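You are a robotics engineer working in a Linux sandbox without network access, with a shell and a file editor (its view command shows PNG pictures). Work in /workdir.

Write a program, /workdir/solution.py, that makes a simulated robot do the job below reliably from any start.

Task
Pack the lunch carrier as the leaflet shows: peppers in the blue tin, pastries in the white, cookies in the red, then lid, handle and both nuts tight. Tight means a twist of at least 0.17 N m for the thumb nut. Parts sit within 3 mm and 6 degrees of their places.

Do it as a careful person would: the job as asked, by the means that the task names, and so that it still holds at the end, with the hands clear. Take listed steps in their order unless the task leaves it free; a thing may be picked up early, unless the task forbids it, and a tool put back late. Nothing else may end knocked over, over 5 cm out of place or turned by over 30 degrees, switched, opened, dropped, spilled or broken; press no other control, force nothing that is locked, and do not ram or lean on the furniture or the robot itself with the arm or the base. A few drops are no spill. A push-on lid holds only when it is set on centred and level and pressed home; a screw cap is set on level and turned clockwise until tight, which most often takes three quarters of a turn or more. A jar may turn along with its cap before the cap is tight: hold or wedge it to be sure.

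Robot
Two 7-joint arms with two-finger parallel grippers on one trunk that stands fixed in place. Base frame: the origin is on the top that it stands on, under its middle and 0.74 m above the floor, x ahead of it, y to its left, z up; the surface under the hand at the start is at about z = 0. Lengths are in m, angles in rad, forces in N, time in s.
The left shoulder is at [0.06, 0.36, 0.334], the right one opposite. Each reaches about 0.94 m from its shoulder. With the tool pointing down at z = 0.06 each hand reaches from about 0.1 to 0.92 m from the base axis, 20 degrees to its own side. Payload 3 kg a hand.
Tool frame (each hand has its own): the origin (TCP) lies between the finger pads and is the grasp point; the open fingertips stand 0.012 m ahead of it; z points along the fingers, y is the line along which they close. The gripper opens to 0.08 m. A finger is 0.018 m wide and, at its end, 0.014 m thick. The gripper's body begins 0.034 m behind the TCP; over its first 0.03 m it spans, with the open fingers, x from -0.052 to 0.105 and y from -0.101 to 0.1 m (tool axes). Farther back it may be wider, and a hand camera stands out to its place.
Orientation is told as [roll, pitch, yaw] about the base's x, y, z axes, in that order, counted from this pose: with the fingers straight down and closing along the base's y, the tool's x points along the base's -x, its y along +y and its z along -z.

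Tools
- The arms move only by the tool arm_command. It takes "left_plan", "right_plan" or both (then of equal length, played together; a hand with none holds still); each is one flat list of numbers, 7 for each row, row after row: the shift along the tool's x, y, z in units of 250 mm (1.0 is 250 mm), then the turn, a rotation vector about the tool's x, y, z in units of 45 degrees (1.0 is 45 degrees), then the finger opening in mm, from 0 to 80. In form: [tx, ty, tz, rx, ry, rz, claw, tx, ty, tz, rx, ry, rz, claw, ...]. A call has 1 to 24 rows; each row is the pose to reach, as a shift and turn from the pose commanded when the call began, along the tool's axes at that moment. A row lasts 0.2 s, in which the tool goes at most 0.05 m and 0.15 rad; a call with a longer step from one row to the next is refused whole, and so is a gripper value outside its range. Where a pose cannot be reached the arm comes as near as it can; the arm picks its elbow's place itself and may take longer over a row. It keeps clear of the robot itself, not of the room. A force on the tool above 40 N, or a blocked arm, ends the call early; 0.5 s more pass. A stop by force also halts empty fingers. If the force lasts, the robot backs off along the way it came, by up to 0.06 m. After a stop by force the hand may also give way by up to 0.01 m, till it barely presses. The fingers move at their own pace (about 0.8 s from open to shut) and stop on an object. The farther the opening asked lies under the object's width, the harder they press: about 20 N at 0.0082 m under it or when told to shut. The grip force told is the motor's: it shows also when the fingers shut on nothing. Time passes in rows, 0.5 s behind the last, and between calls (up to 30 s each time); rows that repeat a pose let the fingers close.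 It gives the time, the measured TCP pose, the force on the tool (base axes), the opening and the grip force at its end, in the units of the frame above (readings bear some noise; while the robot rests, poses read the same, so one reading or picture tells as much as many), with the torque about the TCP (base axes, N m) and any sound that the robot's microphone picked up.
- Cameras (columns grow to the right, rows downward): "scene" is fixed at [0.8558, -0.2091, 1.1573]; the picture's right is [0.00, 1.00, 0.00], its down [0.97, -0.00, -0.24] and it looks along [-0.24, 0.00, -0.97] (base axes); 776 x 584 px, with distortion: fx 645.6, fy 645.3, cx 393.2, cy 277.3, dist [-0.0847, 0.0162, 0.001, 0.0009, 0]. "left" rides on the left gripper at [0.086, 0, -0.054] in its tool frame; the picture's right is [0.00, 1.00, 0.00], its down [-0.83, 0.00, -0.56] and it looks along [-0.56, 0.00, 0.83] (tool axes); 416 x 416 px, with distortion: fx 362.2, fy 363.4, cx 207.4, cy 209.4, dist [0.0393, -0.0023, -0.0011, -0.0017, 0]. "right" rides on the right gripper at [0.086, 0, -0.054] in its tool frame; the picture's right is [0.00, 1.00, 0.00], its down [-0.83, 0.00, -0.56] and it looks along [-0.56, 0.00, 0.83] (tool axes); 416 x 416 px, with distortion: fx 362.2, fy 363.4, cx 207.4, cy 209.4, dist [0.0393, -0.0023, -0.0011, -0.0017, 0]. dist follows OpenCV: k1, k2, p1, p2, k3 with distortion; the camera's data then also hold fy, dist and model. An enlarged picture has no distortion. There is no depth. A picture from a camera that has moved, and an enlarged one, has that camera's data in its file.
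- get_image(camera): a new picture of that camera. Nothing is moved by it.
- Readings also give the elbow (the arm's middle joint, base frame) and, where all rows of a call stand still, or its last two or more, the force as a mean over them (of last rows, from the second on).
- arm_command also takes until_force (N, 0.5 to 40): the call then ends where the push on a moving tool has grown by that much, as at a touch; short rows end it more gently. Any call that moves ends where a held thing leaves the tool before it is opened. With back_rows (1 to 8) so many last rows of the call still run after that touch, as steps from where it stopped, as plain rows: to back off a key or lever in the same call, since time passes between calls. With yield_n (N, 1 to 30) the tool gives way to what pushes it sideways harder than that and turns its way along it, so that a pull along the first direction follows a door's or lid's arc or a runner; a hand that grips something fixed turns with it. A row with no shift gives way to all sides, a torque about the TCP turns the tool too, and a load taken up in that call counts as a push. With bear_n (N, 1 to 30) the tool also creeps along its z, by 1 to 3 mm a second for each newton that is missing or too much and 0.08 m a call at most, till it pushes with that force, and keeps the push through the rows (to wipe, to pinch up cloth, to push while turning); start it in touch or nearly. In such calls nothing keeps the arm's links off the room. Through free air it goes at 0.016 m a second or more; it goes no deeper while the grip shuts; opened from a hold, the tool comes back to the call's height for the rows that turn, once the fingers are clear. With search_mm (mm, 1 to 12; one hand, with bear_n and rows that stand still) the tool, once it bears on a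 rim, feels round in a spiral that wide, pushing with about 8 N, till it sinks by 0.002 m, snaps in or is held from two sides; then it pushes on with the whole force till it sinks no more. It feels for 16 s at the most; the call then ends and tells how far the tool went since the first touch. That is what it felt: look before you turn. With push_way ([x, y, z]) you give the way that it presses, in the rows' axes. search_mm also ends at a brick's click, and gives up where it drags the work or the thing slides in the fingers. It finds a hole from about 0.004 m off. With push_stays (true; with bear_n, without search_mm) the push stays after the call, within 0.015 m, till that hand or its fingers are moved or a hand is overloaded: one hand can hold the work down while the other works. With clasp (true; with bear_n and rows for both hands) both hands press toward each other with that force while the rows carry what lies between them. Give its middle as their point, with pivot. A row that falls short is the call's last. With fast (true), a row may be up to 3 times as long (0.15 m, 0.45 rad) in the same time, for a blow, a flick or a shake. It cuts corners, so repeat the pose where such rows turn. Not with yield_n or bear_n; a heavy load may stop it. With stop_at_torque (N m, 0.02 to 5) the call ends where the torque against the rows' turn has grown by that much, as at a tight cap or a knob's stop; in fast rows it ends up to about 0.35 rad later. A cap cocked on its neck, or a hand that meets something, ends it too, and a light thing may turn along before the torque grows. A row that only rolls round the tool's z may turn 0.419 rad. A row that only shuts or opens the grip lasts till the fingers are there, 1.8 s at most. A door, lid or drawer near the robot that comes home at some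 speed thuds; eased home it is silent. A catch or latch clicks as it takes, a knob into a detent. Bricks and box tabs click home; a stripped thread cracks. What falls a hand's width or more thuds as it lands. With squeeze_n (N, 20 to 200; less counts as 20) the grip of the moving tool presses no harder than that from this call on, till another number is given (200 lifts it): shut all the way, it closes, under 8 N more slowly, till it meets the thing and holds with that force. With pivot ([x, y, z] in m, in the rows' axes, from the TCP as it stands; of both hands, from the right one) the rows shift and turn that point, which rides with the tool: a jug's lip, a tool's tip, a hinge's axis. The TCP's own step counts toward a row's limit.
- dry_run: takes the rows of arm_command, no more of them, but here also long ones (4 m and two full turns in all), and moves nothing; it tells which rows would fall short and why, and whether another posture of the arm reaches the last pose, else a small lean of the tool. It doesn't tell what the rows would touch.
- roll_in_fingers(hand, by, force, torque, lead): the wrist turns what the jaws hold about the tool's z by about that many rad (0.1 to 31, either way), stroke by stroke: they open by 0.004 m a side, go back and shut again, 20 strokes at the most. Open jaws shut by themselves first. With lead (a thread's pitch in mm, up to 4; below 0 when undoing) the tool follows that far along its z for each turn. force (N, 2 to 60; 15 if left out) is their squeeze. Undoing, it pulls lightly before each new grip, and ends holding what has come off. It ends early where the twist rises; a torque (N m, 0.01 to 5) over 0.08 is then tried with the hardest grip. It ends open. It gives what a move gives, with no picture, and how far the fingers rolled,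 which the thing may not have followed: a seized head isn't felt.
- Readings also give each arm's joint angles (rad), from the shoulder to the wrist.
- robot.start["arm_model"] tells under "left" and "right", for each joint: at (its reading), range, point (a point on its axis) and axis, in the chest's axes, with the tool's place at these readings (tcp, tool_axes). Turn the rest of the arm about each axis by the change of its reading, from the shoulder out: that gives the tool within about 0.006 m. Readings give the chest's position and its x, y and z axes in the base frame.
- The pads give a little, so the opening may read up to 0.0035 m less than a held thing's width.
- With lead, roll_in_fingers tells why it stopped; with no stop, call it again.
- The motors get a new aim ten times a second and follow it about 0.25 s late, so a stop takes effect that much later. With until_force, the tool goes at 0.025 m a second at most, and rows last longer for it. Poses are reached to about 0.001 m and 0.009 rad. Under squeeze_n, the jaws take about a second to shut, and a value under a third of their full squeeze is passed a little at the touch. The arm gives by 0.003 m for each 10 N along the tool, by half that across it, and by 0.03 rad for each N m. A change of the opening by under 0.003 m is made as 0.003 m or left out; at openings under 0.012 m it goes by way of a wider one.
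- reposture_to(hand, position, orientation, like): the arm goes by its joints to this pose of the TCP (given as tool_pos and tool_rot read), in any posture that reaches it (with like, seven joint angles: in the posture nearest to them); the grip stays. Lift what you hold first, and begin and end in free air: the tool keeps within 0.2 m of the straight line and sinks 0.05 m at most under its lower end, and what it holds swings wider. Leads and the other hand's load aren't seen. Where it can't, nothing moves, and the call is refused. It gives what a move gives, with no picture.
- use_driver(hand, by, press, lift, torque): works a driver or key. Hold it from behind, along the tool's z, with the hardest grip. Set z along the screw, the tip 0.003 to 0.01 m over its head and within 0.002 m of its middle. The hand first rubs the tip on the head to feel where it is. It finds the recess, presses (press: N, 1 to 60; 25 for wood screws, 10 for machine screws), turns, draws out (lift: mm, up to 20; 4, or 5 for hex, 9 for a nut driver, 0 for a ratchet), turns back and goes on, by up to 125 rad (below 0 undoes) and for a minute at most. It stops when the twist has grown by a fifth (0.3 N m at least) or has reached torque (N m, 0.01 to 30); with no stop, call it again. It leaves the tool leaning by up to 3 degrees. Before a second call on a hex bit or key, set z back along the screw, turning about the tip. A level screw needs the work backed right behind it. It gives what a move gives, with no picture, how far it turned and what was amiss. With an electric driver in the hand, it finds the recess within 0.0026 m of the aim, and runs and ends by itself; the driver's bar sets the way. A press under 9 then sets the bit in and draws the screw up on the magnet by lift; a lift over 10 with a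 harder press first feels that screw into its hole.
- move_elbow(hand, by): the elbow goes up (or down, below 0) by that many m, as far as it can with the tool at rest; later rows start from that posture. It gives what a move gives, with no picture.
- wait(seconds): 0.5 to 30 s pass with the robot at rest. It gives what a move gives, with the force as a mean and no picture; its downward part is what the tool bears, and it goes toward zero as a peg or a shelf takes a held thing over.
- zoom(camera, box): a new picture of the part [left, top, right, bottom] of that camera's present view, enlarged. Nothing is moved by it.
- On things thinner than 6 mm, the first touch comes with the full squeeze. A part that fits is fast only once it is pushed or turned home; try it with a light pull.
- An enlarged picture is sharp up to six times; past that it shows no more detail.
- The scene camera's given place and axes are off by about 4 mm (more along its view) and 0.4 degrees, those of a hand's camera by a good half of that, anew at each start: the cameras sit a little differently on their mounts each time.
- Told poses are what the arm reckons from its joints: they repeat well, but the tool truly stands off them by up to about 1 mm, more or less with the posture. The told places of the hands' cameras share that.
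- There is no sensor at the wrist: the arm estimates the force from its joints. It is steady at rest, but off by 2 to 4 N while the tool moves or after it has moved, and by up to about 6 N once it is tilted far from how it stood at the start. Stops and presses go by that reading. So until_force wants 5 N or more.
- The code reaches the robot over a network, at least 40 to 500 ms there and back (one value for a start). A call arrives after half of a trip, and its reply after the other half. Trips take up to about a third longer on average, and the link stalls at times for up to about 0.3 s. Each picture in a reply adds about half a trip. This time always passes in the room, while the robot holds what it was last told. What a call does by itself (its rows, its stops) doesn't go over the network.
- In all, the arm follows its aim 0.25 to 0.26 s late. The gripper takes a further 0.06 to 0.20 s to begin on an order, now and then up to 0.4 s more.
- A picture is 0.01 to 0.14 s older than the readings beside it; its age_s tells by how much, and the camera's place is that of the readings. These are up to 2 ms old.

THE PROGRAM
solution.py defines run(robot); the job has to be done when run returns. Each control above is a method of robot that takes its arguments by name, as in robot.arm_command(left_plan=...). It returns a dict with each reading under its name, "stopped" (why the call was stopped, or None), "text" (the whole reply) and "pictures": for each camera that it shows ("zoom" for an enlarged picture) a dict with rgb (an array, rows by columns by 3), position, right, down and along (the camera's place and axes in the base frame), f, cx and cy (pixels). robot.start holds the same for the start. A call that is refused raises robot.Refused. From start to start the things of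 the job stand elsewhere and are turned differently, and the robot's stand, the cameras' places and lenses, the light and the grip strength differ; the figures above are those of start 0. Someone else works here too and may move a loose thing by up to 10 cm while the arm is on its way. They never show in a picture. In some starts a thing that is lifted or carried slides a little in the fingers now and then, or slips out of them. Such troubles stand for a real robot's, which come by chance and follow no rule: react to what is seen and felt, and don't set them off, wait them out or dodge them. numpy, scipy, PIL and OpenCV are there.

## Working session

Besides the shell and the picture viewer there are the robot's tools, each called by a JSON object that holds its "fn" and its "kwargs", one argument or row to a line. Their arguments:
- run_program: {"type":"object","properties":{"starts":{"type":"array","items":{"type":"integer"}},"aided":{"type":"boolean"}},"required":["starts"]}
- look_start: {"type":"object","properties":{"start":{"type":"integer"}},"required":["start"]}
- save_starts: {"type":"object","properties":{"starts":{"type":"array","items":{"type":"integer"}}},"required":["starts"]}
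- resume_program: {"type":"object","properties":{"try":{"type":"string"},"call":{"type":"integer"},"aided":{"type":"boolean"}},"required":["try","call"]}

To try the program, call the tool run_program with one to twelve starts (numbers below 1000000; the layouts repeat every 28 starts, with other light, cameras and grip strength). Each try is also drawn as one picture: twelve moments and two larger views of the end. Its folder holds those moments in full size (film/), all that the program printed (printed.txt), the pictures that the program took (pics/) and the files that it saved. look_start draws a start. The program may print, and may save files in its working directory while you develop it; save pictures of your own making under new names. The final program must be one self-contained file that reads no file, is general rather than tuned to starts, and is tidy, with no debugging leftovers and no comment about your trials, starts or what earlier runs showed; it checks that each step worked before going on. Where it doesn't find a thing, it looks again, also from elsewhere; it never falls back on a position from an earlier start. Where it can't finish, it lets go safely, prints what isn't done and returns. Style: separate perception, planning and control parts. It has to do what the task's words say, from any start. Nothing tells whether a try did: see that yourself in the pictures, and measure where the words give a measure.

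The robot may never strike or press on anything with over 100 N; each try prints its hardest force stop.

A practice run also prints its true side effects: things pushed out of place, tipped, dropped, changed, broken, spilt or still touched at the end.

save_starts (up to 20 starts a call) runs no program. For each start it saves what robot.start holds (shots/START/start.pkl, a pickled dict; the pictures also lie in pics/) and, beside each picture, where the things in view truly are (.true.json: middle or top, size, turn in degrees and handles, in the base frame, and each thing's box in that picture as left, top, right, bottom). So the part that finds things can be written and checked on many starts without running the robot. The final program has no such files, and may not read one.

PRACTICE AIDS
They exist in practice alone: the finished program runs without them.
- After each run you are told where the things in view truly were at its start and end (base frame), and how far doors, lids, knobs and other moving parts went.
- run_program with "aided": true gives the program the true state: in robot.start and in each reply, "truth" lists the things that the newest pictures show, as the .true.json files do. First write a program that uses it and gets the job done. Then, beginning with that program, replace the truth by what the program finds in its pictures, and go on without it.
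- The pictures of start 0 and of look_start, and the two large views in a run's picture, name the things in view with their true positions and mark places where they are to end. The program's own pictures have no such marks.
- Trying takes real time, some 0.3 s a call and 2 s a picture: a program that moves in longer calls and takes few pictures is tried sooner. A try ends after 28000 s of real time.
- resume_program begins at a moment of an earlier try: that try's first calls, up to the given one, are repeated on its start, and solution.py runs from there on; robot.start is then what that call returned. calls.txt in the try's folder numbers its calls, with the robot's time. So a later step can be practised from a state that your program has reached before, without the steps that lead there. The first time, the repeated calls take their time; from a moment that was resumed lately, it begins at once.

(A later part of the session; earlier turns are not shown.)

```bash
cd /workdir && cat src/c_find.py
```

```text
# ======================================================================================================
# Perception: finding the parts on the table
# ======================================================================================================

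PAINTS = {  # ranges of hue, in degrees, and of saturation
    'blue': (195, 265, 0.2, 1), 'red': (-20, 17, 0.4, 1), 'green': (50, 110, 0.35, 1), 'baked': (17, 52, 0.48, 1),
    'brass': (26, 65, 0.33, 1), 'wood': (5, 40, 0.3, 1), 'paper': (-30, 70, 0, 0.33),
    'pale': (-90, 270, 0, 0.33), 'steel': (-90, 270, 0, 0.38),
}
PAINT_SHARE = {'green': 0.45}  # from above, little of a pepper's skin shows round its filling
CELL = 2 * MM
REACH_LOW, REACH_HIGH = np.array([0.1, -0.85]), np.array([0.85, 0.65])  # the part of the table that is searched
OVERHEAD = View({'rgb': np.zeros((700, 700, 3), np.uint8), 'position': 5 * Z, 'right': Y, 'down': X, 'along': -Z,
                 'f': 5000, 'cx': 350, 'cy': 350})


def has_paint(colours, paint):
    low, high, dull, vivid = PAINTS[paint]
    hue, saturation, _ = cv2.split(cv2.cvtColor(colours.astype(np.float32) / 255, cv2.COLOR_RGB2HSV))
    return ((hue - low) % 360 <= high - low) & (dull <= saturation) & (saturation <= vivid)


def paint_match(body, views, scenery=()):
    """From 0 to 1, whether the body's main piece shows in its colour, and some of each smaller one does too."""
    blinds = blinds_of([body], -0.35 * MM) + blinds_of([other for other in scenery if other is not body])
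    match = 1.0
    for number, solid in enumerate(body.shape.solids):
        if not solid.paint:
            continue
        points, hits = body.pose(solid.skin[::len(solid.skin) // 90 + 1]), []
        for view in views:
            if number:
                seen = points[view.sees(points)]
            else:
                inset = points + 0.07 * (body.pose(solid.middle) - points)
                seen = inset[view.sees(inset + unit(view.camera.p - inset) * (0.1 * solid.radius + MM), blinds)]
            if len(seen):
                hits += list(has_paint(sample(view.rgb, view.project(seen)[None]), solid.paint)[0])
        share = np.mean(hits) if hits else 0.5
        match *= 0.65 + 0.35 * min(1, share / 0.08) if number else min(1, share / PAINT_SHARE.get(solid.paint, 0.7))
    return match


def edge_support(body, views, reach=3 * MM):
    """The share of the body's contour that has an edge near it."""
    strengths = [np.zeros(1)]
    for view in views:
        points, normals = contours(view, body)
        if len(points):
            span = max(2.0, reach * view.scale(body.centre))
            offsets, peaks = edge_peaks(view, view.project(points), normals, span)
            strengths.append((peaks * np.exp(-0.5 * (offsets / span) ** 2)).max(1))
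    return np.concatenate(strengths).mean()


class Chart:
    """What some views show in level planes, on one grid."""

    def __init__(self, views):
        self.views = views
        seen = np.vstack([view.on_plane(view.size * [(0, 0), (0, 1), (1, 0), (1, 1)], 0)[:, :2] for view in views])
        low, high = np.maximum(seen.min(0), REACH_LOW), np.minimum(seen.max(0), REACH_HIGH)
        self.grid = np.stack(np.mgrid[low[0]:high[0]:CELL, low[1]:high[1]:CELL], -1)
        self.layers = {}

    def layer(self, z):
        """Each cell's edge, as its strength and twice the angle of its normal, and its colour in each view."""
        z = round(z / (4 * MM)) * 4 * MM
        if z not in self.layers:
            points = np.c_[self.grid.reshape(-1, 2), np.full(self.grid[..., 0].size, z)]
            edges, count, colours = 0j, 0.0, []
            for view in self.views:
                pixels = view.project(points).reshape(self.grid.shape)
                tones, free = sample(view.tones, pixels), sample(view.free_area, pixels) > 0
                slope = (cv2.Sobel(tones, -1, 0, 1) + 1j * cv2.Sobel(tones, -1, 1, 0)) / 4 / (tones[..., :1] + 50)
                square = (slope ** 2).sum(2)
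                edges, count = edges + free * square / (np.abs(square) + 0.11 ** 2), count + free
                colours.append((sample(view.rgb, pixels), free))
            self.layers[z] = (edges / np.maximum(count, 1.3)).astype(np.complex64), colours
        return self.layers[z]

    def response(self, body):
        """How well the outline of a body that stands at the origin matches, for each shift of it."""
        points, normals = contours(OVERHEAD, body)
        height = np.median(points[:, 2])
        level = np.abs(points[:, 2] - height) < 18 * MM
        phases = (normals[level, 1] + 1j * normals[level, 0]) ** 2
        weights = 1 / np.maximum((np.abs(phases[:, None] - phases) < 0.8).mean(1), 0.15)  # rare directions tell most
        cells = np.round(points[level, :2] / CELL).astype(int)
        half = np.abs(cells).max()
        kernel = np.zeros((2 * half + 1,) * 2, np.complex64)
        np.add.at(kernel, tuple((cells + half).T), phases * weights / weights.sum())
        edges = self.layer(height)[0]
        return sum(cv2.filter2D(part(edges), -1, part(kernel), borderType=cv2.BORDER_CONSTANT) for part in (np.real, np.imag))

    def painted(self, body):
        """The cells round which the body's main colour shows."""
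        solid = body.shape.solids[0]
        colours = self.layer(np.median(contours(OVERHEAD, body)[0][:, 2]))[1]
        shown = np.any([has_paint(colour, solid.paint) & free for colour, free in colours], axis=0)
        return cv2.blur(shown.astype(np.float32), (int(1.5 * min(solid.radius, 0.06) / CELL),) * 2) > 0.12

    def spots(self, sketches, count):
        """The places where so many things may be that match a sketch, each with the sketches' order of merit."""
        responses = np.array([self.response(sketch) for sketch in sketches])
        best = responses.max(0)
        peaks = np.argwhere((best == cv2.dilate(best, np.ones((15, 15)))) & (best > 0.1) & self.painted(sketches[0]))
        peaks = sorted(map(tuple, peaks), key=lambda peak: -best[peak])
        return [(np.r_[self.grid[peak], 0], np.argsort(-responses[(slice(None), *peak)]))
                for peak in peaks[:40 if len(sketches) > 1 else 3 * count + 2]
                if best[peak] > 0.5 * best[peaks[:count][-1]]]


def rest_height(body, mats):
    """How far the body must rise to rest on the table and the mats."""
    points = np.vstack([body.skin, body.pose(circle(body.shape.foot, 0))])
    ground = np.zeros(len(points))
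    for mat in mats:
        ground[mat.distance(np.c_[points[:, :2], np.full(len(points), MAT_TOP / 2 * MM)]) < 0] = MAT_TOP * MM
    return (ground - points[:, 2]).max()


def at_rest(body, mats):
    """The body as it would lie at its place: upright things stand flat, or tip over a mat's edge."""
    def dropped(rotation):
        trial = body.at(Pose(body.centre - rotation @ body.shape.centre, rotation))
        return trial.at(trial.pose.raised(rest_height(trial, mats)))

    if body.fallen:
        level = unit(np.cross(Z, body.pose.R[:, 2]))
        return dropped(turn(level, FALLEN_TILT.get(body.kind, np.pi / 2) - body.pose.tilt) @ body.pose.R)
    rested = dropped(shortest_turn(body.pose.R[:, 2], Z) @ body.pose.R)
    for mat in mats:
        local = mat.pose.inverse()(body.centre)
        beyond = np.abs(local[:2]) - mat.shape.solids[0].points.max(0)[:2]
        if 0 < beyond.max() < body.shape.radius:
            edge = np.cross(Z, mat.pose.R[:, beyond.argmax()] * np.sign(local[beyond.argmax()]))
            leaning = [dropped(turn(edge, angle) @ rested.pose.R) for angle in np.arange(0, 40, 1.5) * DEG]
            rested = min(leaning, key=lambda trial: trial.centre[2])
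    return rested


def refit(body, views, mats, scenery=(), reach=6 * MM):
    """The body, fitted to the views as a thing that lies on the table or, with `mats` None, as high and as tilted
    as it is. Its quality covers edges and colours."""
    for span in (reach, 2.5 * MM):
        body = body.at(body.pose) if mats is None else at_rest(body, mats)
        sway = 0.02 if body.pose.tilt < 0.5 * DEG else min(8, 3 * MM / body.shape.radius / DEG)
        fit([body], views, [belief((20, 20, 0.05 + sway / 6), (sway, sway, 20))], span, scenery)
    body.quality *= paint_match(body, views, scenery)
    return body


def attitudes(kind):
    """The ways in which a part may lie on the table."""
    def spun(first, last, step, tipped=np.eye(3)):
        return [turn(Z, yaw * DEG) @ tipped for yaw in np.arange(first, last, step)]

    if kind in FIXTURES:
        return spun(-14, 15, 2)
    if kind == 'pepper':
        return spun(0, 1, 1) + spun(0, 360, 30, turn(Y, FALLEN_TILT[kind]))
    if kind == 'nut':
        return spun(0, 1, 1) + spun(0, 180, 20, turn(Y, FALLEN_TILT[kind]))
    if kind == 'handle':
        return spun(0, 180, 5) + spun(0, 360, 5, turn(X, FALLEN_TILT[kind]))
    return spun(0, 1, 1) if SHAPES[kind].round else spun(0, 180, 7.5)


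def seeing(views, body):
    return [view for view in views if view.sees(body.skin[::25]).mean() > (0.1 if body.kind in FIXTURES else 0.5)]


def candidates(chart, kind, count, mats):
    """Fitted guesses of where things of a kind lie."""
    sketches = [Body(kind, Pose(-rotation @ SHAPES[kind].centre, rotation)) for rotation in attitudes(kind)]
    raised = MAT_TOP / 2 * MM if mats else 0
    sketches = [sketch.at(sketch.pose.raised(rest_height(sketch, []) + raised)) for sketch in sketches]
    oblong = kind in (*FIXTURES, 'handle')
    shortlist = []
    for shift, order in chart.spots(sketches if oblong else sketches[:1], count):
        guesses = [sketches[k].at(sketches[k].pose.shifted(shift)) for k in (order[:2] if oblong else range(len(sketches)))]
        views = seeing(chart.views, guesses[0])
        if views and paint_match(guesses[0], views) > 0.25:
            for guess in guesses:
                guess.quality = edge_support(guess, views) * paint_match(guess, views)
            shortlist.append((sorted(guesses, key=lambda guess: -guess.quality)[:3], views))
    shortlist.sort(key=lambda entry: -entry[0][0].quality)
    return [max((refit(guess, views, mats) for guess in guesses), key=lambda body: body.quality)
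            for guesses, views in shortlist[:count + 3]]


def overlap(a, b):
    return min(a.distance(b.centre)[0], b.distance(a.centre)[0]) < 0 or np.linalg.norm(a.centre - b.centre) < 20 * MM


def find(views, wanted, mats=(), known=()):
    """Bodies for the wanted kinds, each given with its count. Where guesses compete, the better one wins."""
    chart, found = Chart(views), []
    guesses = [(body, count) for kind, count in wanted.items() if count for body in candidates(chart, kind, count, mats)]
    for body, count in sorted(guesses, key=lambda guess: -guess[0].quality):
        free = not any(overlap(body, other) for other in (*known, *found))
        if free and body.quality > PRESENT and sum(other.kind == body.kind for other in found) < count:
            found.append(body)
    return found


def find_again(views, part):
    """A part of the carrier, wherever the carrier has been moved to; None if it is not seen."""
    sketches = [part.at(Pose(Z * part.pose.p[2], rotation)) for rotation in attitudes(part.kind)]
    guesses = []
    for shift, _ in Chart(views).spots(sketches[:1], 1):
        placed = [sketch.at(sketch.pose.shifted(shift)) for sketch in sketches]
        showing = seeing(views, placed[0])
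        if showing:
            guess = max(placed, key=lambda body: edge_support(body, showing))
            for reach in (6 * MM, 2.5 * MM):
                fit([guess], showing, [RESTING], reach)
            guess.quality *= paint_match(guess, showing)
            guesses.append(guess)
    return max((guess for guess in guesses if guess.quality > PRESENT), key=lambda guess: guess.quality, default=None)


def find_lodged(views, kind, place, carrier):
    """A part that has come to rest on the carrier, in or near a place, at any slant; None if there is none."""
    shape, chance = SHAPES[kind], np.random.default_rng(0)
    guesses = [Body(kind, place)]
    for spread in np.repeat((0.1, 0.3, 1.0), (60, 200, 600 if shape.radius < 0.04 else 0)):
        rotation = turn(chance.normal(size=3) * spread * (1.0 if shape.radius < 0.04 else 0.5)) @ place.R
        shift = chance.normal(size=3) * spread * (0.025, 0.025, 0.015)
        guesses.append(Body(kind, Pose(place(shape.centre) + (*shift[:2], abs(shift[2])) - rotation @ shape.centre, rotation)))
    packed = [body for body in carrier if body.kind == kind]
    scored = [(edge_support(guess, views) * paint_match(guess, views, carrier), guess) for guess in guesses
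              if not any(overlap(guess, body) for body in packed)]
    shortlist = guesses[:1] + [guess for _, guess in sorted(scored, key=lambda entry: -entry[0])[:8]]
    for guess in shortlist:
        for reach in (6 * MM, 2.5 * MM):
            fit([guess], views, [LOOSE], reach, carrier)
        guess.quality *= paint_match(guess, views, carrier)
    found = [guess for guess in shortlist if guess.quality > CERTAIN and guess.centre[2] > place(shape.centre)[2] - 5 * MM
             and not any(overlap(guess, body) for body in packed)]
    return max(found, key=lambda guess: guess.quality, default=None)


class Table:
    """What is known of the things on the table. The carrier is its frame, followed by what has been packed."""

    def __init__(self):
        self.fixtures, self.loose, self.carrier = [], [], []

    @property
    def mats(self):
        return [body for body in self.fixtures if 'mat' in body.kind]

    @property
    def frame(self):
        return self.carrier[0]

    @property
    def top(self):
        """The topmost tin of the carrier, or its bare frame."""
        return [body for body in self.carrier if body is self.frame or body.kind in TIN_HEIGHT][-1]

    def bodies(self, but=None):
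        return [body for body in self.fixtures + self.loose + self.carrier if body is not but]

    def lodges(self, body):
        """Whether a loose part rests on the carrier and not on the table."""
        return np.linalg.norm((body.centre - self.frame.centre)[:2]) < TIN_OUTSIDE * MM or body.centre[2] > 70 * MM

    def follow(self, part, pose):
        """Slide and turn the carrier on the table, so that one of its parts comes to the pose."""
        rotation = turn(Z, wrap(pose.yaw - part.pose.yaw, np.pi))
        change = Pose((pose.p - rotation @ part.pose.p) * (1, 1, 0), rotation)
        for body in self.carrier:
            body.pose = change @ body.pose

    def locate_carrier(self, views):
        """Find the carrier, and the mats and the leaflet if they aren't known yet. Returns whether it was found."""
        self.fixtures += find(views, {kind: int(all(body.kind != kind for body in self.fixtures)) for kind in FIXTURES})
        found = find_again(views, self.top if self.carrier else Body('frame', Pose()))
        if found and self.carrier:
            self.follow(self.top, found.pose)
        elif found:
            self.carrier = [found.at(found.pose.levelled(0))]
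        return bool(found)

    def locate_parts(self, views):
        """Find the parts that lie on the table. Returns whether all parts are accounted for."""
        lodged = [body for body in self.loose if self.lodges(body)]
        wanted = {kind: count - sum(body.kind == kind for body in self.carrier + lodged) for kind, count in PARTS.items()}
        self.loose = lodged + find(views, wanted, self.mats, self.carrier + lodged)
        return len(self.loose) - len(lodged) == sum(wanted.values())
```

```bash
cd /workdir && cat src/b_fit.py; cat dev/wrap.py
```

```text
# ======================================================================================================
# Perception: pictures, and the fitting of known shapes to their edges
# ======================================================================================================

class View:
    """One picture with its camera. `blinds` are placed solids that may hide what is looked for."""

    def __init__(self, picture, mount=None, blinds=()):
        self.rgb = np.asarray(picture['rgb'])
        axes = np.c_[picture['right'], picture['down'], picture['along']]
        self.told = Pose(picture['position'], Rotation.from_matrix(axes).as_matrix())
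        self.mount = mount or Pose()
        self.focal = np.array([picture['f'], picture.get('fy', picture['f'])], float)
        self.middle = np.array([picture['cx'], picture['cy']], float)
        self.lens = np.array(picture.get('dist', np.zeros(5)), float)
        self.size = np.array(self.rgb.shape[1::-1])
        self.blinds = list(blinds)
        self.slip = np.zeros(3)
        red, green, blue = cv2.split(cv2.GaussianBlur(self.rgb.astype(np.float32), (0, 0), 0.8))
        self.tones = cv2.merge([(red + green + blue) / 3, 1.6 * (red - green), 1.6 * ((red + green) / 2 - blue)])

    @property
    def camera(self):
        return (self.told @ self.mount).shifted(self.slip)

    def project(self, points):
        local = self.camera.inverse()(np.atleast_2d(points))
        x, y = np.clip(local[:, :2] / np.maximum(local[:, 2:], 1e-3), -2, 2).T
        k1, k2, p1, p2, _ = self.lens
        r2 = x * x + y * y
        grow = 1 + k1 * r2 + k2 * r2 * r2
        bent = np.c_[x * grow + 2 * p1 * x * y + p2 * (r2 + 2 * x * x),
                     y * grow + p1 * (r2 + 2 * y * y) + 2 * p2 * x * y]
        return bent * self.focal + self.middle

    def rays(self, pixels):
        matrix = np.array([[self.focal[0], 0, self.middle[0]], [0, self.focal[1], self.middle[1]], [0, 0, 1]])
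        flat = cv2.undistortPoints(np.array(pixels, float).reshape(-1, 1, 2), matrix, self.lens)[:, 0]
        return unit(np.c_[flat, np.ones(len(flat))] @ self.camera.R.T)

    def on_plane(self, pixels, z):
        rays, eye = self.rays(pixels), self.camera.p
        return eye + rays * (z - eye[2]) / np.minimum(rays[:, 2:], -1e-3)

    def scale(self, point):
        """Pixels per metre at a point."""
        return self.focal[0] / max((point - self.camera.p) @ self.camera.R[:, 2], 0.02)

    @cached_property
    def free_area(self):
        """A mask of the picture without its border and its blinds."""
        mask = np.pad(np.ones(self.size[::-1] - 6, np.uint8), 3)
        for solid, pose, _ in self.blinds:
            if self.camera.inverse()(pose(solid.points))[:, 2].min() > 0.01:
                hull = cv2.convexHull(self.project(pose(solid.points)).astype(np.int32))
                cv2.fillConvexPoly(mask, hull, 0)
        return cv2.erode(mask, np.ones((9, 9)))

    def inside(self, pixels, border=3):
        return ((pixels > border) & (pixels < self.size - 1 - border)).all(1)

    def sees(self, points, blinds=()):
        """Which points lie in the picture and are not hidden."""
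        points = np.atleast_2d(points)
        seen, eye = self.inside(self.project(points)), self.camera.p
        for solid, pose, margin in itertools.chain(self.blinds, blinds):
            back = pose.inverse()
            seen &= ~solid.hides(back(points), back(eye), margin)
        return seen


def sample(image, pixels):
    pixels = np.asarray(pixels, np.float32)
    return cv2.remap(image, pixels[..., 0], pixels[..., 1], cv2.INTER_LINEAR, borderMode=cv2.BORDER_REPLICATE)


def blinds_of(bodies, margin=0.7 * MM):
    return [(solid, body.pose, margin) for body in bodies for solid in body.shape.solids]


def outline(view, points):
    """Evenly spaced points on the outline of a convex piece, with the outline's direction."""
    pixels = view.project(points)
    order = cv2.convexHull(pixels.astype(np.float32), returnPoints=False)[:, 0]
    order = np.append(order, order[0])
    run = np.r_[0, np.cumsum(np.linalg.norm(np.diff(pixels[order], axis=0), axis=1))]
    count = int(np.clip(run[-1] / 4, 12, 110))
    stations = (np.arange(count) + 0.5) * run[-1] / count
    leg = np.clip(np.searchsorted(run, stations) - 1, 0, len(order) - 2)
    share = ((stations - run[leg]) / np.maximum(run[leg + 1] - run[leg], 1e-9))[:, None]
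    start, end = points[order[leg]], points[order[leg + 1]]
    return start + share * (end - start), unit(end - start)


def contours(view, body, blinds=()):
    """The visible contour points of a body and their normals in the picture."""
    solids = body.shape.solids
    curves = [outline(view, body.pose(solid.points)) for solid in solids if solid.drawn]
    curves += [(body.pose(points), tangents @ body.pose.R.T) for points, tangents in body.shape.edges]
    points, tangents = (np.vstack(part) for part in zip(*curves))
    lifted = points + unit(view.camera.p - points) * 2.5 * MM
    seen = view.sees(lifted, [(solid, body.pose, -0.35 * MM) for solid in solids] + list(blinds))
    points, tangents = points[seen], tangents[seen]
    run = unit(view.project(points + tangents * 1e-4) - view.project(points))
    return points, np.c_[run[:, 1], -run[:, 0]]


def edge_peaks(view, pixels, normals, reach):
    """Along each normal, the offsets and strengths (0 to 1) of the clearest edges within reach."""
    step = max(1.0, reach / 16)
    offsets = np.arange(-reach - 2 * step, reach + 2.01 * step, step)
    along = np.c_[-normals[:, 1], normals[:, 0]][:, None]
    spots = pixels[:, None] + offsets[None, :, None] * normals[:, None]
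    profile = sum(sample(view.tones, spots + side * 1.5 * along) for side in (-1, 0, 1)) / 3
    slope = np.linalg.norm(profile[:, 2:] - profile[:, :-2], axis=2) / (profile[:, 1:-1, 0] + 50)
    before, here, after = slope[:, :-2], slope[:, 1:-1], slope[:, 2:]
    strength = np.where((here >= before) & (here > after), here ** 2 / (here ** 2 + 0.11 ** 2), 0)
    fine = 0.5 * (before - after) / np.minimum(before - 2 * here + after, -1e-9)
    best = np.argsort(-strength * np.exp(-0.5 * (offsets[2:-2] / reach) ** 2), axis=1)[:, :4]
    rows = np.arange(len(pixels))[:, None]
    return offsets[2:-2][best] + step * np.clip(fine[rows, best], -1, 1), strength[rows, best]


def belief(shifts, turns, axes=np.eye(3)):
    """How firmly a pose is known, from its spreads in millimetres and degrees along and about some axes."""
    spreads = np.broadcast_to(shifts, 3) * MM, np.broadcast_to(turns, 3) * DEG
    return block_diag(*(axes @ np.diag(spread ** -2.0) @ axes.T for spread in spreads))


LOOSE = belief(5, 10)
RESTING = belief((20, 20, 0.02), (0.01, 0.01, 20))  # flat on its support, anywhere
STANDING = belief((2.5, 2.5, 0.02), (0.01, 0.01, 1.5))  # flat on its support, about where it was last seen
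MOUNTED, FIXED = belief(2, 0.3), belief(1e-4, 1e-5)
PRESENT, CERTAIN = 0.38, 0.5  # the least quality of a fit that counts: for an expected pose, and for any pose
EDGE_NOISE = 2.0  # pixels; neighbouring samples share their errors, so this is set high


def fit(bodies, views, beliefs, reach=4 * MM, scenery=(), calibrate=False, nudge=()):
    """Move the bodies until their contours lie on the pictures' edges. Returns the merit of the outcome.

    `beliefs` tells for each body how firmly its present pose is known. Each view may slip off its told place a little;
    with `calibrate`, the mount of the camera that took them is fitted too. `nudge` offsets the start of the search.
    Each body's quality is set to the share of its contour that found an edge.
    """
    starts = [Pose(body.centre, body.pose.R) for body in bodies]
    first_view, first_mount = 6 * len(bodies), 6 * len(bodies) + 3 * len(views)
    slip = (0.4 if calibrate else 1.2) * MM
    prior = block_diag(*beliefs, np.eye(3 * len(views)) / slip ** 2, MOUNTED if calibrate else FIXED)

    def offsets():
        moves = [np.r_[body.centre - start.p, turn_vector(body.pose.R @ start.R.T)] for body, start in zip(bodies, starts)]
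        mount = np.r_[views[0].mount.p, turn_vector(views[0].mount.R)] * calibrate
        return np.concatenate(moves + [view.slip for view in views] + [mount])

    def move(change):
        for b, body in enumerate(bodies):
            rotation = turn(change[6 * b + 3:6 * b + 6]) @ body.pose.R
            body.pose = Pose(body.centre + change[6 * b:6 * b + 3] - rotation @ body.shape.centre, rotation)
        for v, view in enumerate(views):
            view.slip = view.slip + change[first_view + 3 * v:first_view + 3 * v + 3]
            if calibrate:
                view.mount = view.mount @ Pose(change[first_mount:first_mount + 3], turn(change[first_mount + 3:]))

    move(np.r_[nudge, np.zeros(len(prior) - len(nudge))] - offsets() * (np.arange(len(prior)) >= first_view))
    for narrowing in (1.0, 0.5, 0.25, 0.1):
        marks = []
        for (b, body), (v, view) in itertools.product(enumerate(bodies), enumerate(views)):
            others = blinds_of([other for other in (*bodies, *scenery) if other is not body])
            points, normals = contours(view, body, others)
            if len(points) > 5:
                span = max(3.0, reach * narrowing * view.scale(body.centre))
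                pixels = view.project(points)
                peaks, strengths = edge_peaks(view, pixels, normals, span)
                targets = (pixels * normals).sum(1)[:, None] + peaks
                marks.append((b, v, body.pose.inverse()(points), normals, targets, strengths, span))
        for tightening in (0.6, 0.45, 0.33):
            normal_matrix, pull, support = prior.copy(), -prior @ offsets(), np.zeros((len(bodies), 2))
            for b, v, local, normals, targets, strengths, span in marks:
                body, view = bodies[b], views[v]
                points, camera = body.pose(local), view.camera
                misses = targets - (view.project(points) * normals).sum(1)[:, None]
                likely = strengths * np.exp(-0.5 * (misses / (span * tightening)) ** 2)
                miss = (likely * misses).sum(1) / (likely.sum(1) + 1e-9)
                weight = likely.sum(1) / (likely.sum(1) + 0.25) / max(EDGE_NOISE, span * tightening) ** 2
                seen = camera.inverse()(points)
                slope = np.c_[normals, -(normals * seen[:, :2]).sum(1) / seen[:, 2]] * view.focal[0] / seen[:, 2:]
                world = slope @ camera.R.T
                jacobian = np.c_[world, np.cross(points - body.centre, world), -world, -slope, -np.cross(seen, slope)]
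                if body.shape.round:
                    jacobian[:, 3:6] -= np.outer(jacobian[:, 3:6] @ body.pose.R[:, 2], body.pose.R[:, 2])
                slots = np.r_[6 * b + np.arange(6), first_view + 3 * v + np.arange(3), first_mount + np.arange(6)]
                normal_matrix[np.ix_(slots, slots)] += jacobian.T @ (jacobian * weight[:, None])
                pull[slots] += jacobian.T @ (weight * miss)
                tolerance = max(1.2, 0.4 * MM * view.scale(body.centre))
                support[b] += (strengths * np.exp(-0.5 * (misses / tolerance) ** 2)).max(1).sum(), len(points)
            move(np.linalg.solve(normal_matrix, pull))
    for body, (found, sought) in zip(bodies, support):
        body.quality = found / max(sought, 25)
    return sum(body.quality for body in bodies) - 0.003 * offsets() @ prior @ offsets()


def fit_well(bodies, views, beliefs, reach=4 * MM, scenery=(), calibrate=False):
    """Fit from several starts and keep the best outcome, since a contour may lock on to a neighbouring edge."""
    poses, nudges = [body.pose for body in bodies], [()]
    for b, (body, firmness) in enumerate(zip(bodies, beliefs)):
        for block, step in ((np.s_[:3], 4 * MM), (np.s_[3:], 5 * DEG))[:1 if body.shape.round else 2]:
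            values, axes = np.linalg.eigh(firmness[block, block])
            nudges += [np.r_[np.zeros(6 * b + (block.start or 0)), side * step * axis]
                       for value, axis in zip(values, axes.T) if value ** -0.5 > 0.39 * step for side in SIDES]

    def merit(nudge):
        for body, pose in zip(bodies, poses):
            body.pose = pose
        return fit(bodies, views, beliefs, reach, scenery, calibrate, nudge)

    merit(max(nudges, key=merit))


# ---------------------------------------------------------------- development wrapper
import base64, pickle, time, sys, traceback
np.set_printoptions(precision=2, suppress=True, linewidth=200)
CALLS, CLOCK, SHOT, LAST = [0], [0.0], [0], []
def fmt(b): return f"{b.kind} p={np.round(b.pose.p*1000,2)} yaw={b.pose.yaw/DEG:.1f} tilt={b.pose.tilt/DEG:.1f} q={b.quality:.2f}"
LOG, TRUTH, JOINTS = open('log.txt', 'w'), open('truth.txt', 'w'), open('joints.txt', 'w')
def log(*a): print(f'[{CALLS[0]:4d} {CLOCK[0]:6.1f}]', *a, file=LOG, flush=True)
def say(*a): log(*a); print(f'[{CALLS[0]} {CLOCK[0]:.0f}]', *a)
def draw(view, bodies, scenery=(), k=2):
    im = cv2.resize(np.ascontiguousarray(view.rgb[:, :, ::-1]), None, fx=k, fy=k, interpolation=cv2.INTER_CUBIC)
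    for b in bodies:
        P, N = contours(view, b, blinds_of([o for o in (*bodies, *scenery) if o is not b]))
        for u in (view.project(P) if len(P) else ()):
            cv2.circle(im, tuple(np.round(((u + 0.5) * k - 0.5) * 16).astype(int)), 14, (0, 255, 0), -1, cv2.LINE_AA, 4)
    return im
class Spy:
    def __init__(self, robot, start): self._r, self.start, self.Refused = robot, start, robot.Refused
    def __getattr__(self, name):
        def call(**kw):
            r = getattr(self._r, name)(**kw)
            CALLS[0] += 1; CLOCK[0] = r.get('time_s', CLOCK[0])
            if name in ('get_image', 'zoom') and r.get('truth'):
                print(CALLS[0], kw.get('camera'), repr([(t['name'], t.get('centre'), t.get('yaw'), t.get('tilt'), t.get('foot_top_z'), {k: v for k, v in t.items() if k not in ('name', 'centre', 'yaw', 'tilt', 'foot_top_z', 'size', 'box')}) for t in r['truth']]), file=TRUTH, flush=True)
            if 'left_joint angles' in r: print(CALLS[0], r['left_joint angles'], r['right_joint angles'], file=JOINTS, flush=True)
            if name == 'dry_run':
                if 'fall short' in r['text']: log('   dry', list(kw), r['text'][:160].replace('\n', ' '))
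            elif name == 'move_elbow': log('    elbow', kw['hand'], np.array(r[kw['hand'] + '_joint angles']), r['stopped'] or '', [l for l in r['text'].splitlines() if 'leant' in l] or '')
            elif name not in ('get_image', 'zoom'):
                sides = LAST[:] = [s for s in ('left', 'right') if f'{s}_plan' in kw or kw.get('hand') == s] or LAST
                extra = [l for l in r['text'].splitlines() if not l.startswith(('left_', 'right_', 'chest', 'time')) and 'joints allow' not in l]
                log('   ', name[:3], {k: len(v) // 7 if 'plan' in k else v for k, v in kw.items()},
                    *[f"{s[0]} {np.array(r[s + '_tool_pos']) * 1000} h{r[s + '_tool_rot'][2] / DEG:.1f} F{np.array(r[s + '_ft_force'])} Tz{r[s + '_ft_torque'][2]} w{r[s + '_gripper_width'] * 1000:.1f}/{r[s + '_gripper_force']}" for s in sides],
                    (r['stopped'] or '')[-110:], ' '.join(extra)[:200] if not r['stopped'] or len(extra) > 1 else '')
            return r
        return call
def plain(b): return (b.kind, b.pose.p.tolist(), b.pose.R.tolist())
def unplain(t): return Body(t[0], Pose(t[1], t[2]))
def plainview(v):
    return dict(png=cv2.imencode('.png', np.ascontiguousarray(v.rgb))[1], told=(v.told.p, v.told.R), mount=(v.mount.p, v.mount.R), focal=v.focal, middle=v.middle, lens=v.lens,
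                blinds=[((FINGER + HAND).index(s), p.p, p.R, m) for s, p, m in v.blinds])
def shown(caller, before, bodies, views, scenery, extra='', **dump):
    SHOT[0] += 1
    log(f' fit{SHOT[0]:03d}', caller, '|', ' | '.join(f'{fmt(b)} d={(b.centre - a.centre) / MM} r={turn_vector(b.pose.R @ a.pose.R.T) / DEG}' for a, b in zip(before, bodies)),
        'slips', [np.round(v.slip / MM, 1).tolist() for v in views], extra)
    cv2.imwrite(f'fit{SHOT[0]:03d}_{caller}.jpg', np.hstack([cv2.resize(draw(v, bodies, scenery), (832, 832)) for v in views]), [cv2.IMWRITE_JPEG_QUALITY, 88])
    pickle.dump(dict(dump, bodies=[plain(b) for b in before], after=[plain(b) for b in bodies], views=[plainview(v) for v in views], scenery=[plain(b) for b in scenery]), open(f'fit{SHOT[0]:03d}_{caller}.pkl', 'wb'))
_fit_well, _refit = fit_well, refit
def fit_well(bodies, views, beliefs, reach=4 * MM, scenery=(), calibrate=False):
    before, t = [b.at(b.pose) for b in bodies], time.process_time()
    _fit_well(bodies, views, beliefs, reach, scenery, calibrate)
    extra = f'paint {paint_match(bodies[0], views, scenery):.2f} cpu {time.process_time() - t:.1f}' + (f' mount {views[0].mount.p / MM} {turn_vector(views[0].mount.R) / DEG}' if calibrate else '')
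    shown(sys._getframe(1).f_code.co_name, before, bodies, views, scenery, extra, beliefs=beliefs, reach=reach)
def refit(body, views, mats, scenery=(), reach=6 * MM):
    out = _refit(body, views, mats, scenery, reach)
    if sys._getframe(1).f_code.co_name == 'pick': shown('pick', [body], [out], views, scenery, mats=mats and [plain(b) for b in mats])
    return out
def traced(cls, name, describe=lambda *a: ''):
    inner = getattr(cls, name)
    def outer(self, *a, **k):
        log(name, *[x.kind if hasattr(x, 'kind') else x.side if hasattr(x, 'side') else '' for x in a])
        t = time.process_time()
        try: out = inner(self, *a, **k)
        except Mishap as m:
            if not getattr(m, 'told', 0): log('MISHAP in', name, m); m.told = 1
            raise
        text = describe(self, out, *a)
        if text: log(name, '->', text, f'cpu {time.process_time() - t:.1f}')
        return out
    setattr(cls, name, outer)
def way_text(self, w, *a):
    if not w: return 'none'
    return f'{w.arm.side} pick {w.pick.p / MM} h{heading_of(w.pick) / DEG:.0f} lean {angle_between(w.pick.R[:, 2], -Z) / DEG:.0f} release {w.release.p / MM} h{heading_of(w.release) / DEG:.0f} lean {angle_between(w.release.R[:, 2], -Z) / DEG:.0f} gripcost {w.grip.cost}'
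traced(Crew, 'choose', way_text)
traced(Crew, 'survey', lambda self, out: '\n' + '\n'.join(fmt(b) for b in self.table.bodies()))
traced(Crew, 'inspect', lambda self, out, body: fmt(body))
traced(Crew, 'pick', lambda self, out, *a: str(out))
traced(Crew, 'set_down')
traced(Crew, 'gauge', lambda self, out, arm, *a: f'load in tool {arm.load.pose.p / MM} nominal {arm.transfer.grip.pose.inverse().p / MM} rot {turn_vector(arm.load.pose.R @ arm.transfer.grip.pose.R) / DEG}')
traced(Packer, 'confirm', lambda self, out, place, *a: f'rel {place.base(self.table).pose.inverse()(self.table.carrier[-1].pose.p) / MM} want {place.spot} error {place.error(self.table, self.table.carrier[-1])[0] / MM:.1f} mm {place.error(self.table, self.table.carrier[-1])[1] / DEG:.1f} deg')
for _n in ('fetch', 'rearrange', 'fill', 'stack', 'tighten', 'screw', 'take_stock', 'retire'):
    if hasattr(Packer, _n): traced(Packer, _n)
_play = play
def play(routes, **options):
    plans = {arm: arm.plan(route[:ROWS_PER_CALL]) for arm, route in routes.items()}
    ends = {arm: ([p for p in route[:ROWS_PER_CALL] if isinstance(p, Pose)] or [None])[-1] for arm, route in routes.items()}
    stopped = _play(routes, **options)
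    for arm, end in ends.items():
        if end and not stopped and not arm.is_at(end, 4 * MM, 2 * DEG):
            log('STALL', arm.side, 'want', end.p / MM, f'h{heading_of(end) / DEG:.0f}', 'gap', arm.tool.gap(end)[0] / MM, arm.tool.gap(end)[1] / DEG, arm.joints, arm.other.joints,
                arm.robot.dry_run(**{f'{arm.side}_plan': np.ravel(arm.plan(straight(arm.aim, end)[:24])).tolist()})['text'][:400])
    return stopped
traced(Arm, 'twist', lambda self, out, *a: f'{out:.2f}')
def checkpoint(self):
    st = self.left.robot.start
    state = dict(calls=CALLS[0], shot=SHOT[0], table={k: [plain(b) for b in getattr(self.table, k)] for k in ('fixtures', 'loose', 'carrier')},
                 arms={a.side: (a.mount.p.tolist(), a.mount.R.tolist(), float(a.claw)) for a in self.arms},
                 start={'chest position': list(st['chest position']), 'arm_model': st['arm_model'],
                        'lens': {s: {k: st['pictures'][s][k] for k in ('f', 'cx', 'cy')} for s in ('left', 'right')}})
    open(f'state{INDEX[0]:02d}.txt', 'w').write(repr(dict(state, index=INDEX[0])))
_persist, _steps, INDEX = Packer.persist, Packer.steps, [0]
def persist(self, name, step):
    if not self.table.carrier:
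        try: self.take_stock()
        except Mishap as m: log('first survey failed', m)
    INDEX[0] += 1
    if self.table.carrier and not any(a.load for a in self.arms): checkpoint(self)
    log('=====', INDEX[0], name)
    if INDEX[0] >= STOP_AT: raise SystemExit
    done = _persist(self, name, step)
    log('done' if done else 'FAILED', name)
    return done
Packer.persist = persist
_run = run
def run(robot):
    start = dict(robot.start)
    if STATE:
        if 'left_joint angles' not in start: start = dict(robot.wait(seconds=0.5)); STATE['calls'] += 1
        CALLS[0], SHOT[0] = STATE['calls'], STATE['shot']
        start.update({k: v for k, v in STATE['start'].items() if k != 'lens'})
        start['pictures'] = {s: dict(v, rgb=np.zeros((416, 416, 3))) for s, v in STATE['start']['lens'].items()}
        def steps(self):
            for k, v in STATE['table'].items(): setattr(self.table, k, [unplain(t) for t in v])
            for a in self.arms:
                p, R, a.claw = STATE['arms'][a.side]; a.mount = Pose(p, R)
            INDEX[0] = STATE.get('index', len(self.table.carrier)) - 1
            return _steps(self)[INDEX[0]:]
        Packer.steps = steps
    try: _run(Spy(robot, start))
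    except SystemExit: say('stopped as asked')
    except Exception: log(traceback.format_exc()); print(traceback.format_exc()[-300:])
    say('end')
```

```bash
sleep 420; cd /workdir; for s in 6 11 13 14 16 2 3 4 5 7; do echo "-- $s: $(grep -c '] rearrange' /tmp/mock/$s/log.txt) rearr, $(grep -c ' dry ' /tmp/mock/$s/log.txt) dry"; cat /tmp/m$s.txt | head -8 | cut -c1-200; done
```

```text
-- 6: 0 rearr, 0 dry
The carrier is packed.
[456 585] end
start 6 cpu 35 {'elbow': 8.0, 'hinge': 0.419, 'link': 0.022, 'hand': 1.0, 'repost': 0.0}
-- 11: 1 rearr, 0 dry
The carrier is packed.
[505 661] end
start 11 cpu 51 {'elbow': 24.0, 'hinge': 0.728, 'link': 0.023, 'hand': 1.0, 'repost': 0.0}
-- 13: 1 rearr, 0 dry
le "wrap", line 64, in outer
    self.tall = None
               ^^^^^
  File "all", line 1778, in fetch
  File "wrap", line 64, in outer
    self.tall = None
               ^^^^^
  File "all", line 1790, in rearrange
-- 14: 2 rearr, 0 dry
The carrier is packed.
[493 634] end
start 14 cpu 59 {'elbow': 15.0, 'hinge': 0.724, 'link': 0.039, 'hand': 1.0, 'repost': 0.0}
-- 16: 2 rearr, 0 dry
The carrier is packed.
[500 635] end
start 16 cpu 72 {'elbow': 16.0, 'hinge': 0.741, 'link': 0.025, 'hand': 1.0, 'repost': 0.0}
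-- 2: 3 rearr, 0 dry
[309] LINK left -42 [ 0.64  0.11 -0.38  2.87 -0.41  0.12 -1.69] [0.4  0.26 0.07]
[311] LINK left -87 [ 0.62  0.32 -0.35  2.83 -0.38 -0.04 -1.68] [0.4  0.26 0.02]
[312] LINK left -87 [ 0.62  0.32 -0.35  2.83 -0.38 -0.04 -1.68] [0.4  0.26 0.02]
[313] LINK left -75 [ 0.64  0.21 -0.37  2.85 -0.39  0.05 -1.69] [0.4  0.26 0.05]
[315] LINK left -21 [ 0.83  0.6   0.03  1.59 -0.1   0.87 -2.54] [ 0.53 -0.18  0.2 ]
The carrier is packed.
[526 674] end
start 2 cpu 79 {'elbow': 9.0, 'hinge': 0.564, 'link': -0.087, 'hand': 1.0, 'repost': 0.0}
-- 3: 1 rearr, 0 dry
The carrier is packed.
[496 640] end
start 3 cpu 47 {'elbow': 23.0, 'hinge': 0.739, 'link': 0.025, 'hand': 1.0, 'repost': 0.0}
-- 4: 1 rearr, 0 dry
The carrier is packed.
[477 613] end
start 4 cpu 40 {'elbow': 8.0, 'hinge': 0.756, 'link': 0.007, 'hand': 1.0, 'repost': 0.0}
-- 5: 3 rearr, 0 dry
The carrier is packed.
[520 671] end
start 5 cpu 66 {'elbow': 13.0, 'hinge': 0.554, 'link': 0.043, 'hand': 1.0, 'repost': 0.0}
-- 7: 0 rearr, 0 dry
The carrier is packed.
[469 605] end
start 7 cpu 31 {'elbow': 9.0, 'hinge': 0.461, 'link': 0.039, 'hand': 1.0, 'repost': 0.0}
```

```bash
cd /workdir; cat /tmp/m13.txt | cut -c1-200 | tail -40; tail -40 /tmp/mock/13/log.txt | cut -c1-220; cat dev/mock.py
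```

```text
le "wrap", line 64, in outer
    self.tall = None
               ^^^^^
  File "all", line 1778, in fetch
  File "wrap", line 64, in outer
    self.tall = None
               ^^^^^
  File "all", line 1790, in rearrange
  File "all", line 1276, in handiest
ValueError: min() iterable argument is empty

[350 428] end
start 13 cpu 34 {'elbow': 10.0, 'hinge': 0.504, 'link': 0.04, 'hand': 1.0, 'repost': 0.0}
[ 346  420.5] confirm nut 
[ 346  420.5]  fit072 confirm | nut p=[ 469.31 -203.12  158.  ] yaw=19.5 tilt=0.0 q=0.90 d=[0. 0. 0.] r=[0. 0. 0.] | frame p=[ 535.27 -179.72    0.  ] yaw=19.5 tilt=0.0 q=0.90 d=[0. 0. 0.] r=[0. 0. 0.] slips [[0.0, 0.0, 
[ 346  420.5] confirm -> rel [-70.   0. 158.] want (-70.0, 0, 158.0) error 0.0 mm 0.0 deg cpu 0.0
[ 346  420.5] done packing a nut
[ 346  420.5] ===== 17 packing a nut
[ 346  420.5] stack nut
[ 346  420.5] fetch nut
[ 346  420.5] inspect nut
[ 347  424.6]     arm {'left_plan': 18} l [555.77 297.35 171.62] h-30.0 F[0. 0. 0.] Tz0.0 w37.6/0  
[ 349  428.1]     arm {'left_plan': 15} l [579.4  232.43 171.62] h70.0 F[0. 0. 0.] Tz0.0 w37.6/0  
[ 350  428.1] inspect -> nut p=[590.72 270.57  13.26] yaw=45.5 tilt=100.5 q=0.00 cpu 0.6
[ 350  428.1] choose nut   
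[ 350  428.1] choose -> none cpu 1.8
[ 350  428.1] rearrange nut
[ 350  428.1] choose nut  
[ 350  428.1] choose -> none cpu 1.8
[ 350  428.1] Traceback (most recent call last):
  File "wrap", line 130, in run
  File "all", line 1949, in run
  File "wrap", line 111, in persist
    return dict(text='ok')
       ^^^^^^^^^^^^^^^^^^^
  File "all", line 1931, in persist
  File "all", line 1913, in pack
  File "wrap", line 64, in outer
    self.tall = None
               ^^^^^
  File "all", line 1828, in stack
  File "wrap", line 64, in outer
    self.tall = None
               ^^^^^
  File "all", line 1778, in fetch
  File "wrap", line 64, in outer
    self.tall = None
               ^^^^^
  File "all", line 1790, in rearrange
  File "all", line 1276, in handiest
ValueError: min() iterable argument is empty

[ 350  428.1] end
"""kinematic mock with min-norm IK: python3 dev/mock.py start"""
import sys, pickle, os, json, glob
sys.path.insert(0, '/workdir/dev'); import fk as FK
os.makedirs(f'/tmp/mock/{sys.argv[1]}', exist_ok=True); os.chdir(f'/tmp/mock/{sys.argv[1]}')
src = ''.join(open(f).read() for f in sorted(glob.glob('/workdir/src/[a-z]_*.py')))
exec(compile(src, 'all', 'exec'))
s = sys.argv[1]
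DET = pickle.load(open(f'/workdir/v/det{s}.pkl', 'rb'))
def fit(bodies, views, *a, **k):
    for b in bodies: b.quality = 0.9
def fit_well(bodies, *a, **k): fit(bodies, None)
def paint_match(*a): return 1.0
TABLE = []
def _lc(self, views):
    if not self.carrier:
        for k, v in DET.items(): setattr(self, k, [Body(t[0], Pose(t[1], t[2])) for t in v])
        TABLE.append(self)
    return True
Table.locate_carrier = _lc; Table.locate_parts = lambda self, v: True
Crew.inspect = lambda self, body: self.look_round(body.centre, 0.24 + body.shape.radius)
Arm.stroke = lambda self, m, f=Arm.stroke: (f(self, m), 1)[1]
Arm.twist = lambda self, m: 1
STOP_AT, STATE = int(sys.argv[2]) if len(sys.argv) > 2 else 99, None
exec(compile(open('/workdir/dev/wrap.py').read().replace("cv2.imwrite(", "0 and (").replace("pickle.dump(", "0 and ("), 'wrap', 'exec'))
MODEL = {k: {n: np.array(v, float) for n, v in FK.S['arm_model'][k].items()} for k in ('left', 'right')}
RANGE = MODEL['left']['range']
def rod(axis, a):
    K = np.array([[0, -axis[2], axis[1]], [axis[2], 0, -axis[0]], [-axis[1], axis[0], 0]]) / np.linalg.norm(axis)
    return np.eye(3) + np.sin(a) * K + (1 - np.cos(a)) * K @ K
def fk(side, q):
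    m = MODEL[side]; R, p = np.eye(3), np.array([0, 0, 0.334]); pts, axes = [], []
    for i in range(7):
        pts.append(R @ m['point'][i] + p); axes.append(R @ m['axis'][i])
        r = rod(m['axis'][i], q[i] - m['at'][i]); p = p + R @ (m['point'][i] - r @ m['point'][i]); R = R @ r
    return np.array(pts), np.array(axes), Pose(R @ m['tcp'] + p, Rotation.from_matrix(R @ m['tool_axes'].T).as_matrix())
def follow(side, q, pose, null=None):
    for it in range(12):
        pts, ax, t = fk(side, q)
        e = np.r_[pose.p - t.p, turn_vector(pose.R @ t.R.T)]
        if np.abs(e).max() < 1e-4 and (it or null is None): break
        J = np.vstack([np.cross(ax, t.p - pts).T, ax.T]); W = np.ones(7)
        for _ in range(3):
            Jp = (J * W).T @ np.linalg.inv((J * W) @ J.T + 1e-4 * np.eye(6)); dq = Jp @ e
            if null is not None and not it: dq = dq + (np.eye(7) - Jp @ J) @ null
            dq *= min(1, 0.12 / np.abs(dq).max())
            over = (q + dq < RANGE[:, 0]) | (q + dq > RANGE[:, 1])
            if not over.any(): break
            W[over] = 0
        q = np.clip(q + dq, RANGE[:, 0], RANGE[:, 1])
    return q, np.abs(e).max() < 3e-3
BALL = np.vstack([LINK_BALL])
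def links(side, q):
    p, a, t = fk(side, q)
    m = [np.linspace(p[0], p[2], 6)[1:], p[3] + np.outer((-.055, 0, .055), a[3]), np.linspace(p[4], p[4] + 0.384 * a[4] * (1 if side == 'left' else -1), 8), p[4] + np.outer((-.032, .032), a[5])]
    return (np.vstack(m)[:, None] + BALL).reshape(-1, 3)
STATS = dict(elbow=0, hinge=0, link=1, hand=1, repost=0)
class Robot:
    class Refused(Exception): pass
    def __init__(self):
        self.start = pickle.load(open(f'/workdir/shots/{s}/start.pkl', 'rb'))
        self.t = 0; self.w = dict(left=0.08, right=0.08)
        self.q = {k: np.array(self.start[f'{k}_joint angles']) for k in self.w}
        self.pose = {k: Pose(self.start[f'{k}_tool_pos'], DOWN) for k in self.w}
        self.tall = None
    def reply(self):
        r = dict(self.start, time_s=self.t, stopped=None, text='')
        for k in self.w:
            r[f'{k}_tool_pos'] = self.pose[k].p; r[f'{k}_tool_rot'] = Rotation.from_matrix(self.pose[k].R @ DOWN).as_euler('xyz'); r[f'{k}_gripper_width'] = max(self.w[k], 0.004); r[f'{k}_gripper_force'] = 20 * (self.w[k] == 0)
            r[f'{k}_joint angles'] = self.q[k].round(3).tolist()
        return r
    def arm_command(self, **kw):
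        tall = Terrain([Body(t[0], Pose(t[1], t[2])) for t in DET['fixtures'] if t[0] == 'leaflet'] + (TABLE[0].carrier if TABLE else []), 6 * MM)
        for k in self.w:
            if f'{k}_plan' in kw:
                rows = np.array(kw[f'{k}_plan']).reshape(-1, 7); assert len(rows) <= 24
                base = last = self.pose[k]; worst = 1; short = 0; hand = 1
                for row in rows:
                    new = base @ Pose(row[:3] * 0.25, turn(row[3:6], 45 * DEG)); d, a = last.gap(new); last = new
                    assert d <= 0.05 and a <= 0.15 or d < 0.002 and a < 0.419, (d, a)
                    self.q[k], ok = follow(k, self.q[k], new); self.w[k] = row[6] * MM
                    self.pose[k] = new if ok else fk(k, self.q[k])[2]; short += not ok
                    worst = min(worst, tall.gap(links(k, self.q[k])))
                    if new.p[0] < 0.42 and new.p[1] > -0.15: hand = min(hand, tall.gap(self.pose[k](hand_skin(0.04)[::3]) ))
                    STATS['hinge'] = max(STATS['hinge'], abs(np.sin(self.q[k][1]) * np.sin(self.q[k][2])))
                STATS['link'] = min(STATS['link'], worst)
                if worst < 0.005: print(f'[{CALLS[0]}] LINK', k, round(worst / MM), self.q[k], new.p)
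                if hand < 0 and np.linalg.norm((new.p - TABLE[0].frame.pose.p)[:2]) > 0.1: print(f'[{CALLS[0]}] HAND', k, round(hand / MM), new.p)
                if short: print(f'[{CALLS[0]}] SHORT', k, short, self.q[k], new.p)
                self.t += (0.5 + 0.2 * len(rows)) / (('left_plan' in kw) + ('right_plan' in kw))
                if kw.get('until_force'): self.t += base.gap(new)[0] / 0.025
        d = np.linalg.norm(self.pose['left'].p - self.pose['right'].p)
        if d < 0.2: print(f'[{CALLS[0]}] CLOSE', d)
        return self.reply()
    def move_elbow(self, hand, by):
        q = self.q[hand]; STATS['elbow'] += 1; self.t += 1.2
        for _ in range(8):
            tries = [follow(hand, q, self.pose[hand], np.eye(7)[2] * d) for d in (-0.1, 0.1)]
            q = max([q] + [t for t, ok in tries if ok], key=lambda t: fk(hand, t)[0][3][2])
        self.q[hand] = q
        return self.reply()
    def reposture_to(self, hand, position, orientation, like):
        self.q[hand] = np.array(like); STATS['repost'] += 1; self.t += 6
        return self.reply()
    def dry_run(self, **kw):
        (name, rows), = kw.items(); k = name[:-5]; q = self.q[k]; last = self.pose[k]
        for n, row in enumerate(np.reshape(rows, (-1, 7))):
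            new = self.pose[k] @ Pose(row[:3] * 0.25, turn(row[3:6], 45 * DEG))
            for share in (0.33, 0.67, 1): q, ok = follow(k, q, last.toward(new, share))
            last = new
            if not ok: return dict(text=f'fall short row {n} {q} {new.p}')
        return dict(text='ok')
    def get_image(self, camera): return dict(self.reply(), pictures=self.start['pictures'])
    def zoom(self, camera, box): return dict(self.reply(), pictures={'zoom': self.start['pictures'][camera]})
    def wait(self, seconds): return self.reply()
t0 = time.process_time(); run(Robot()); print('start', s, 'cpu', round(time.process_time() - t0), {k: round(float(v), 3) for k, v in STATS.items()})
```

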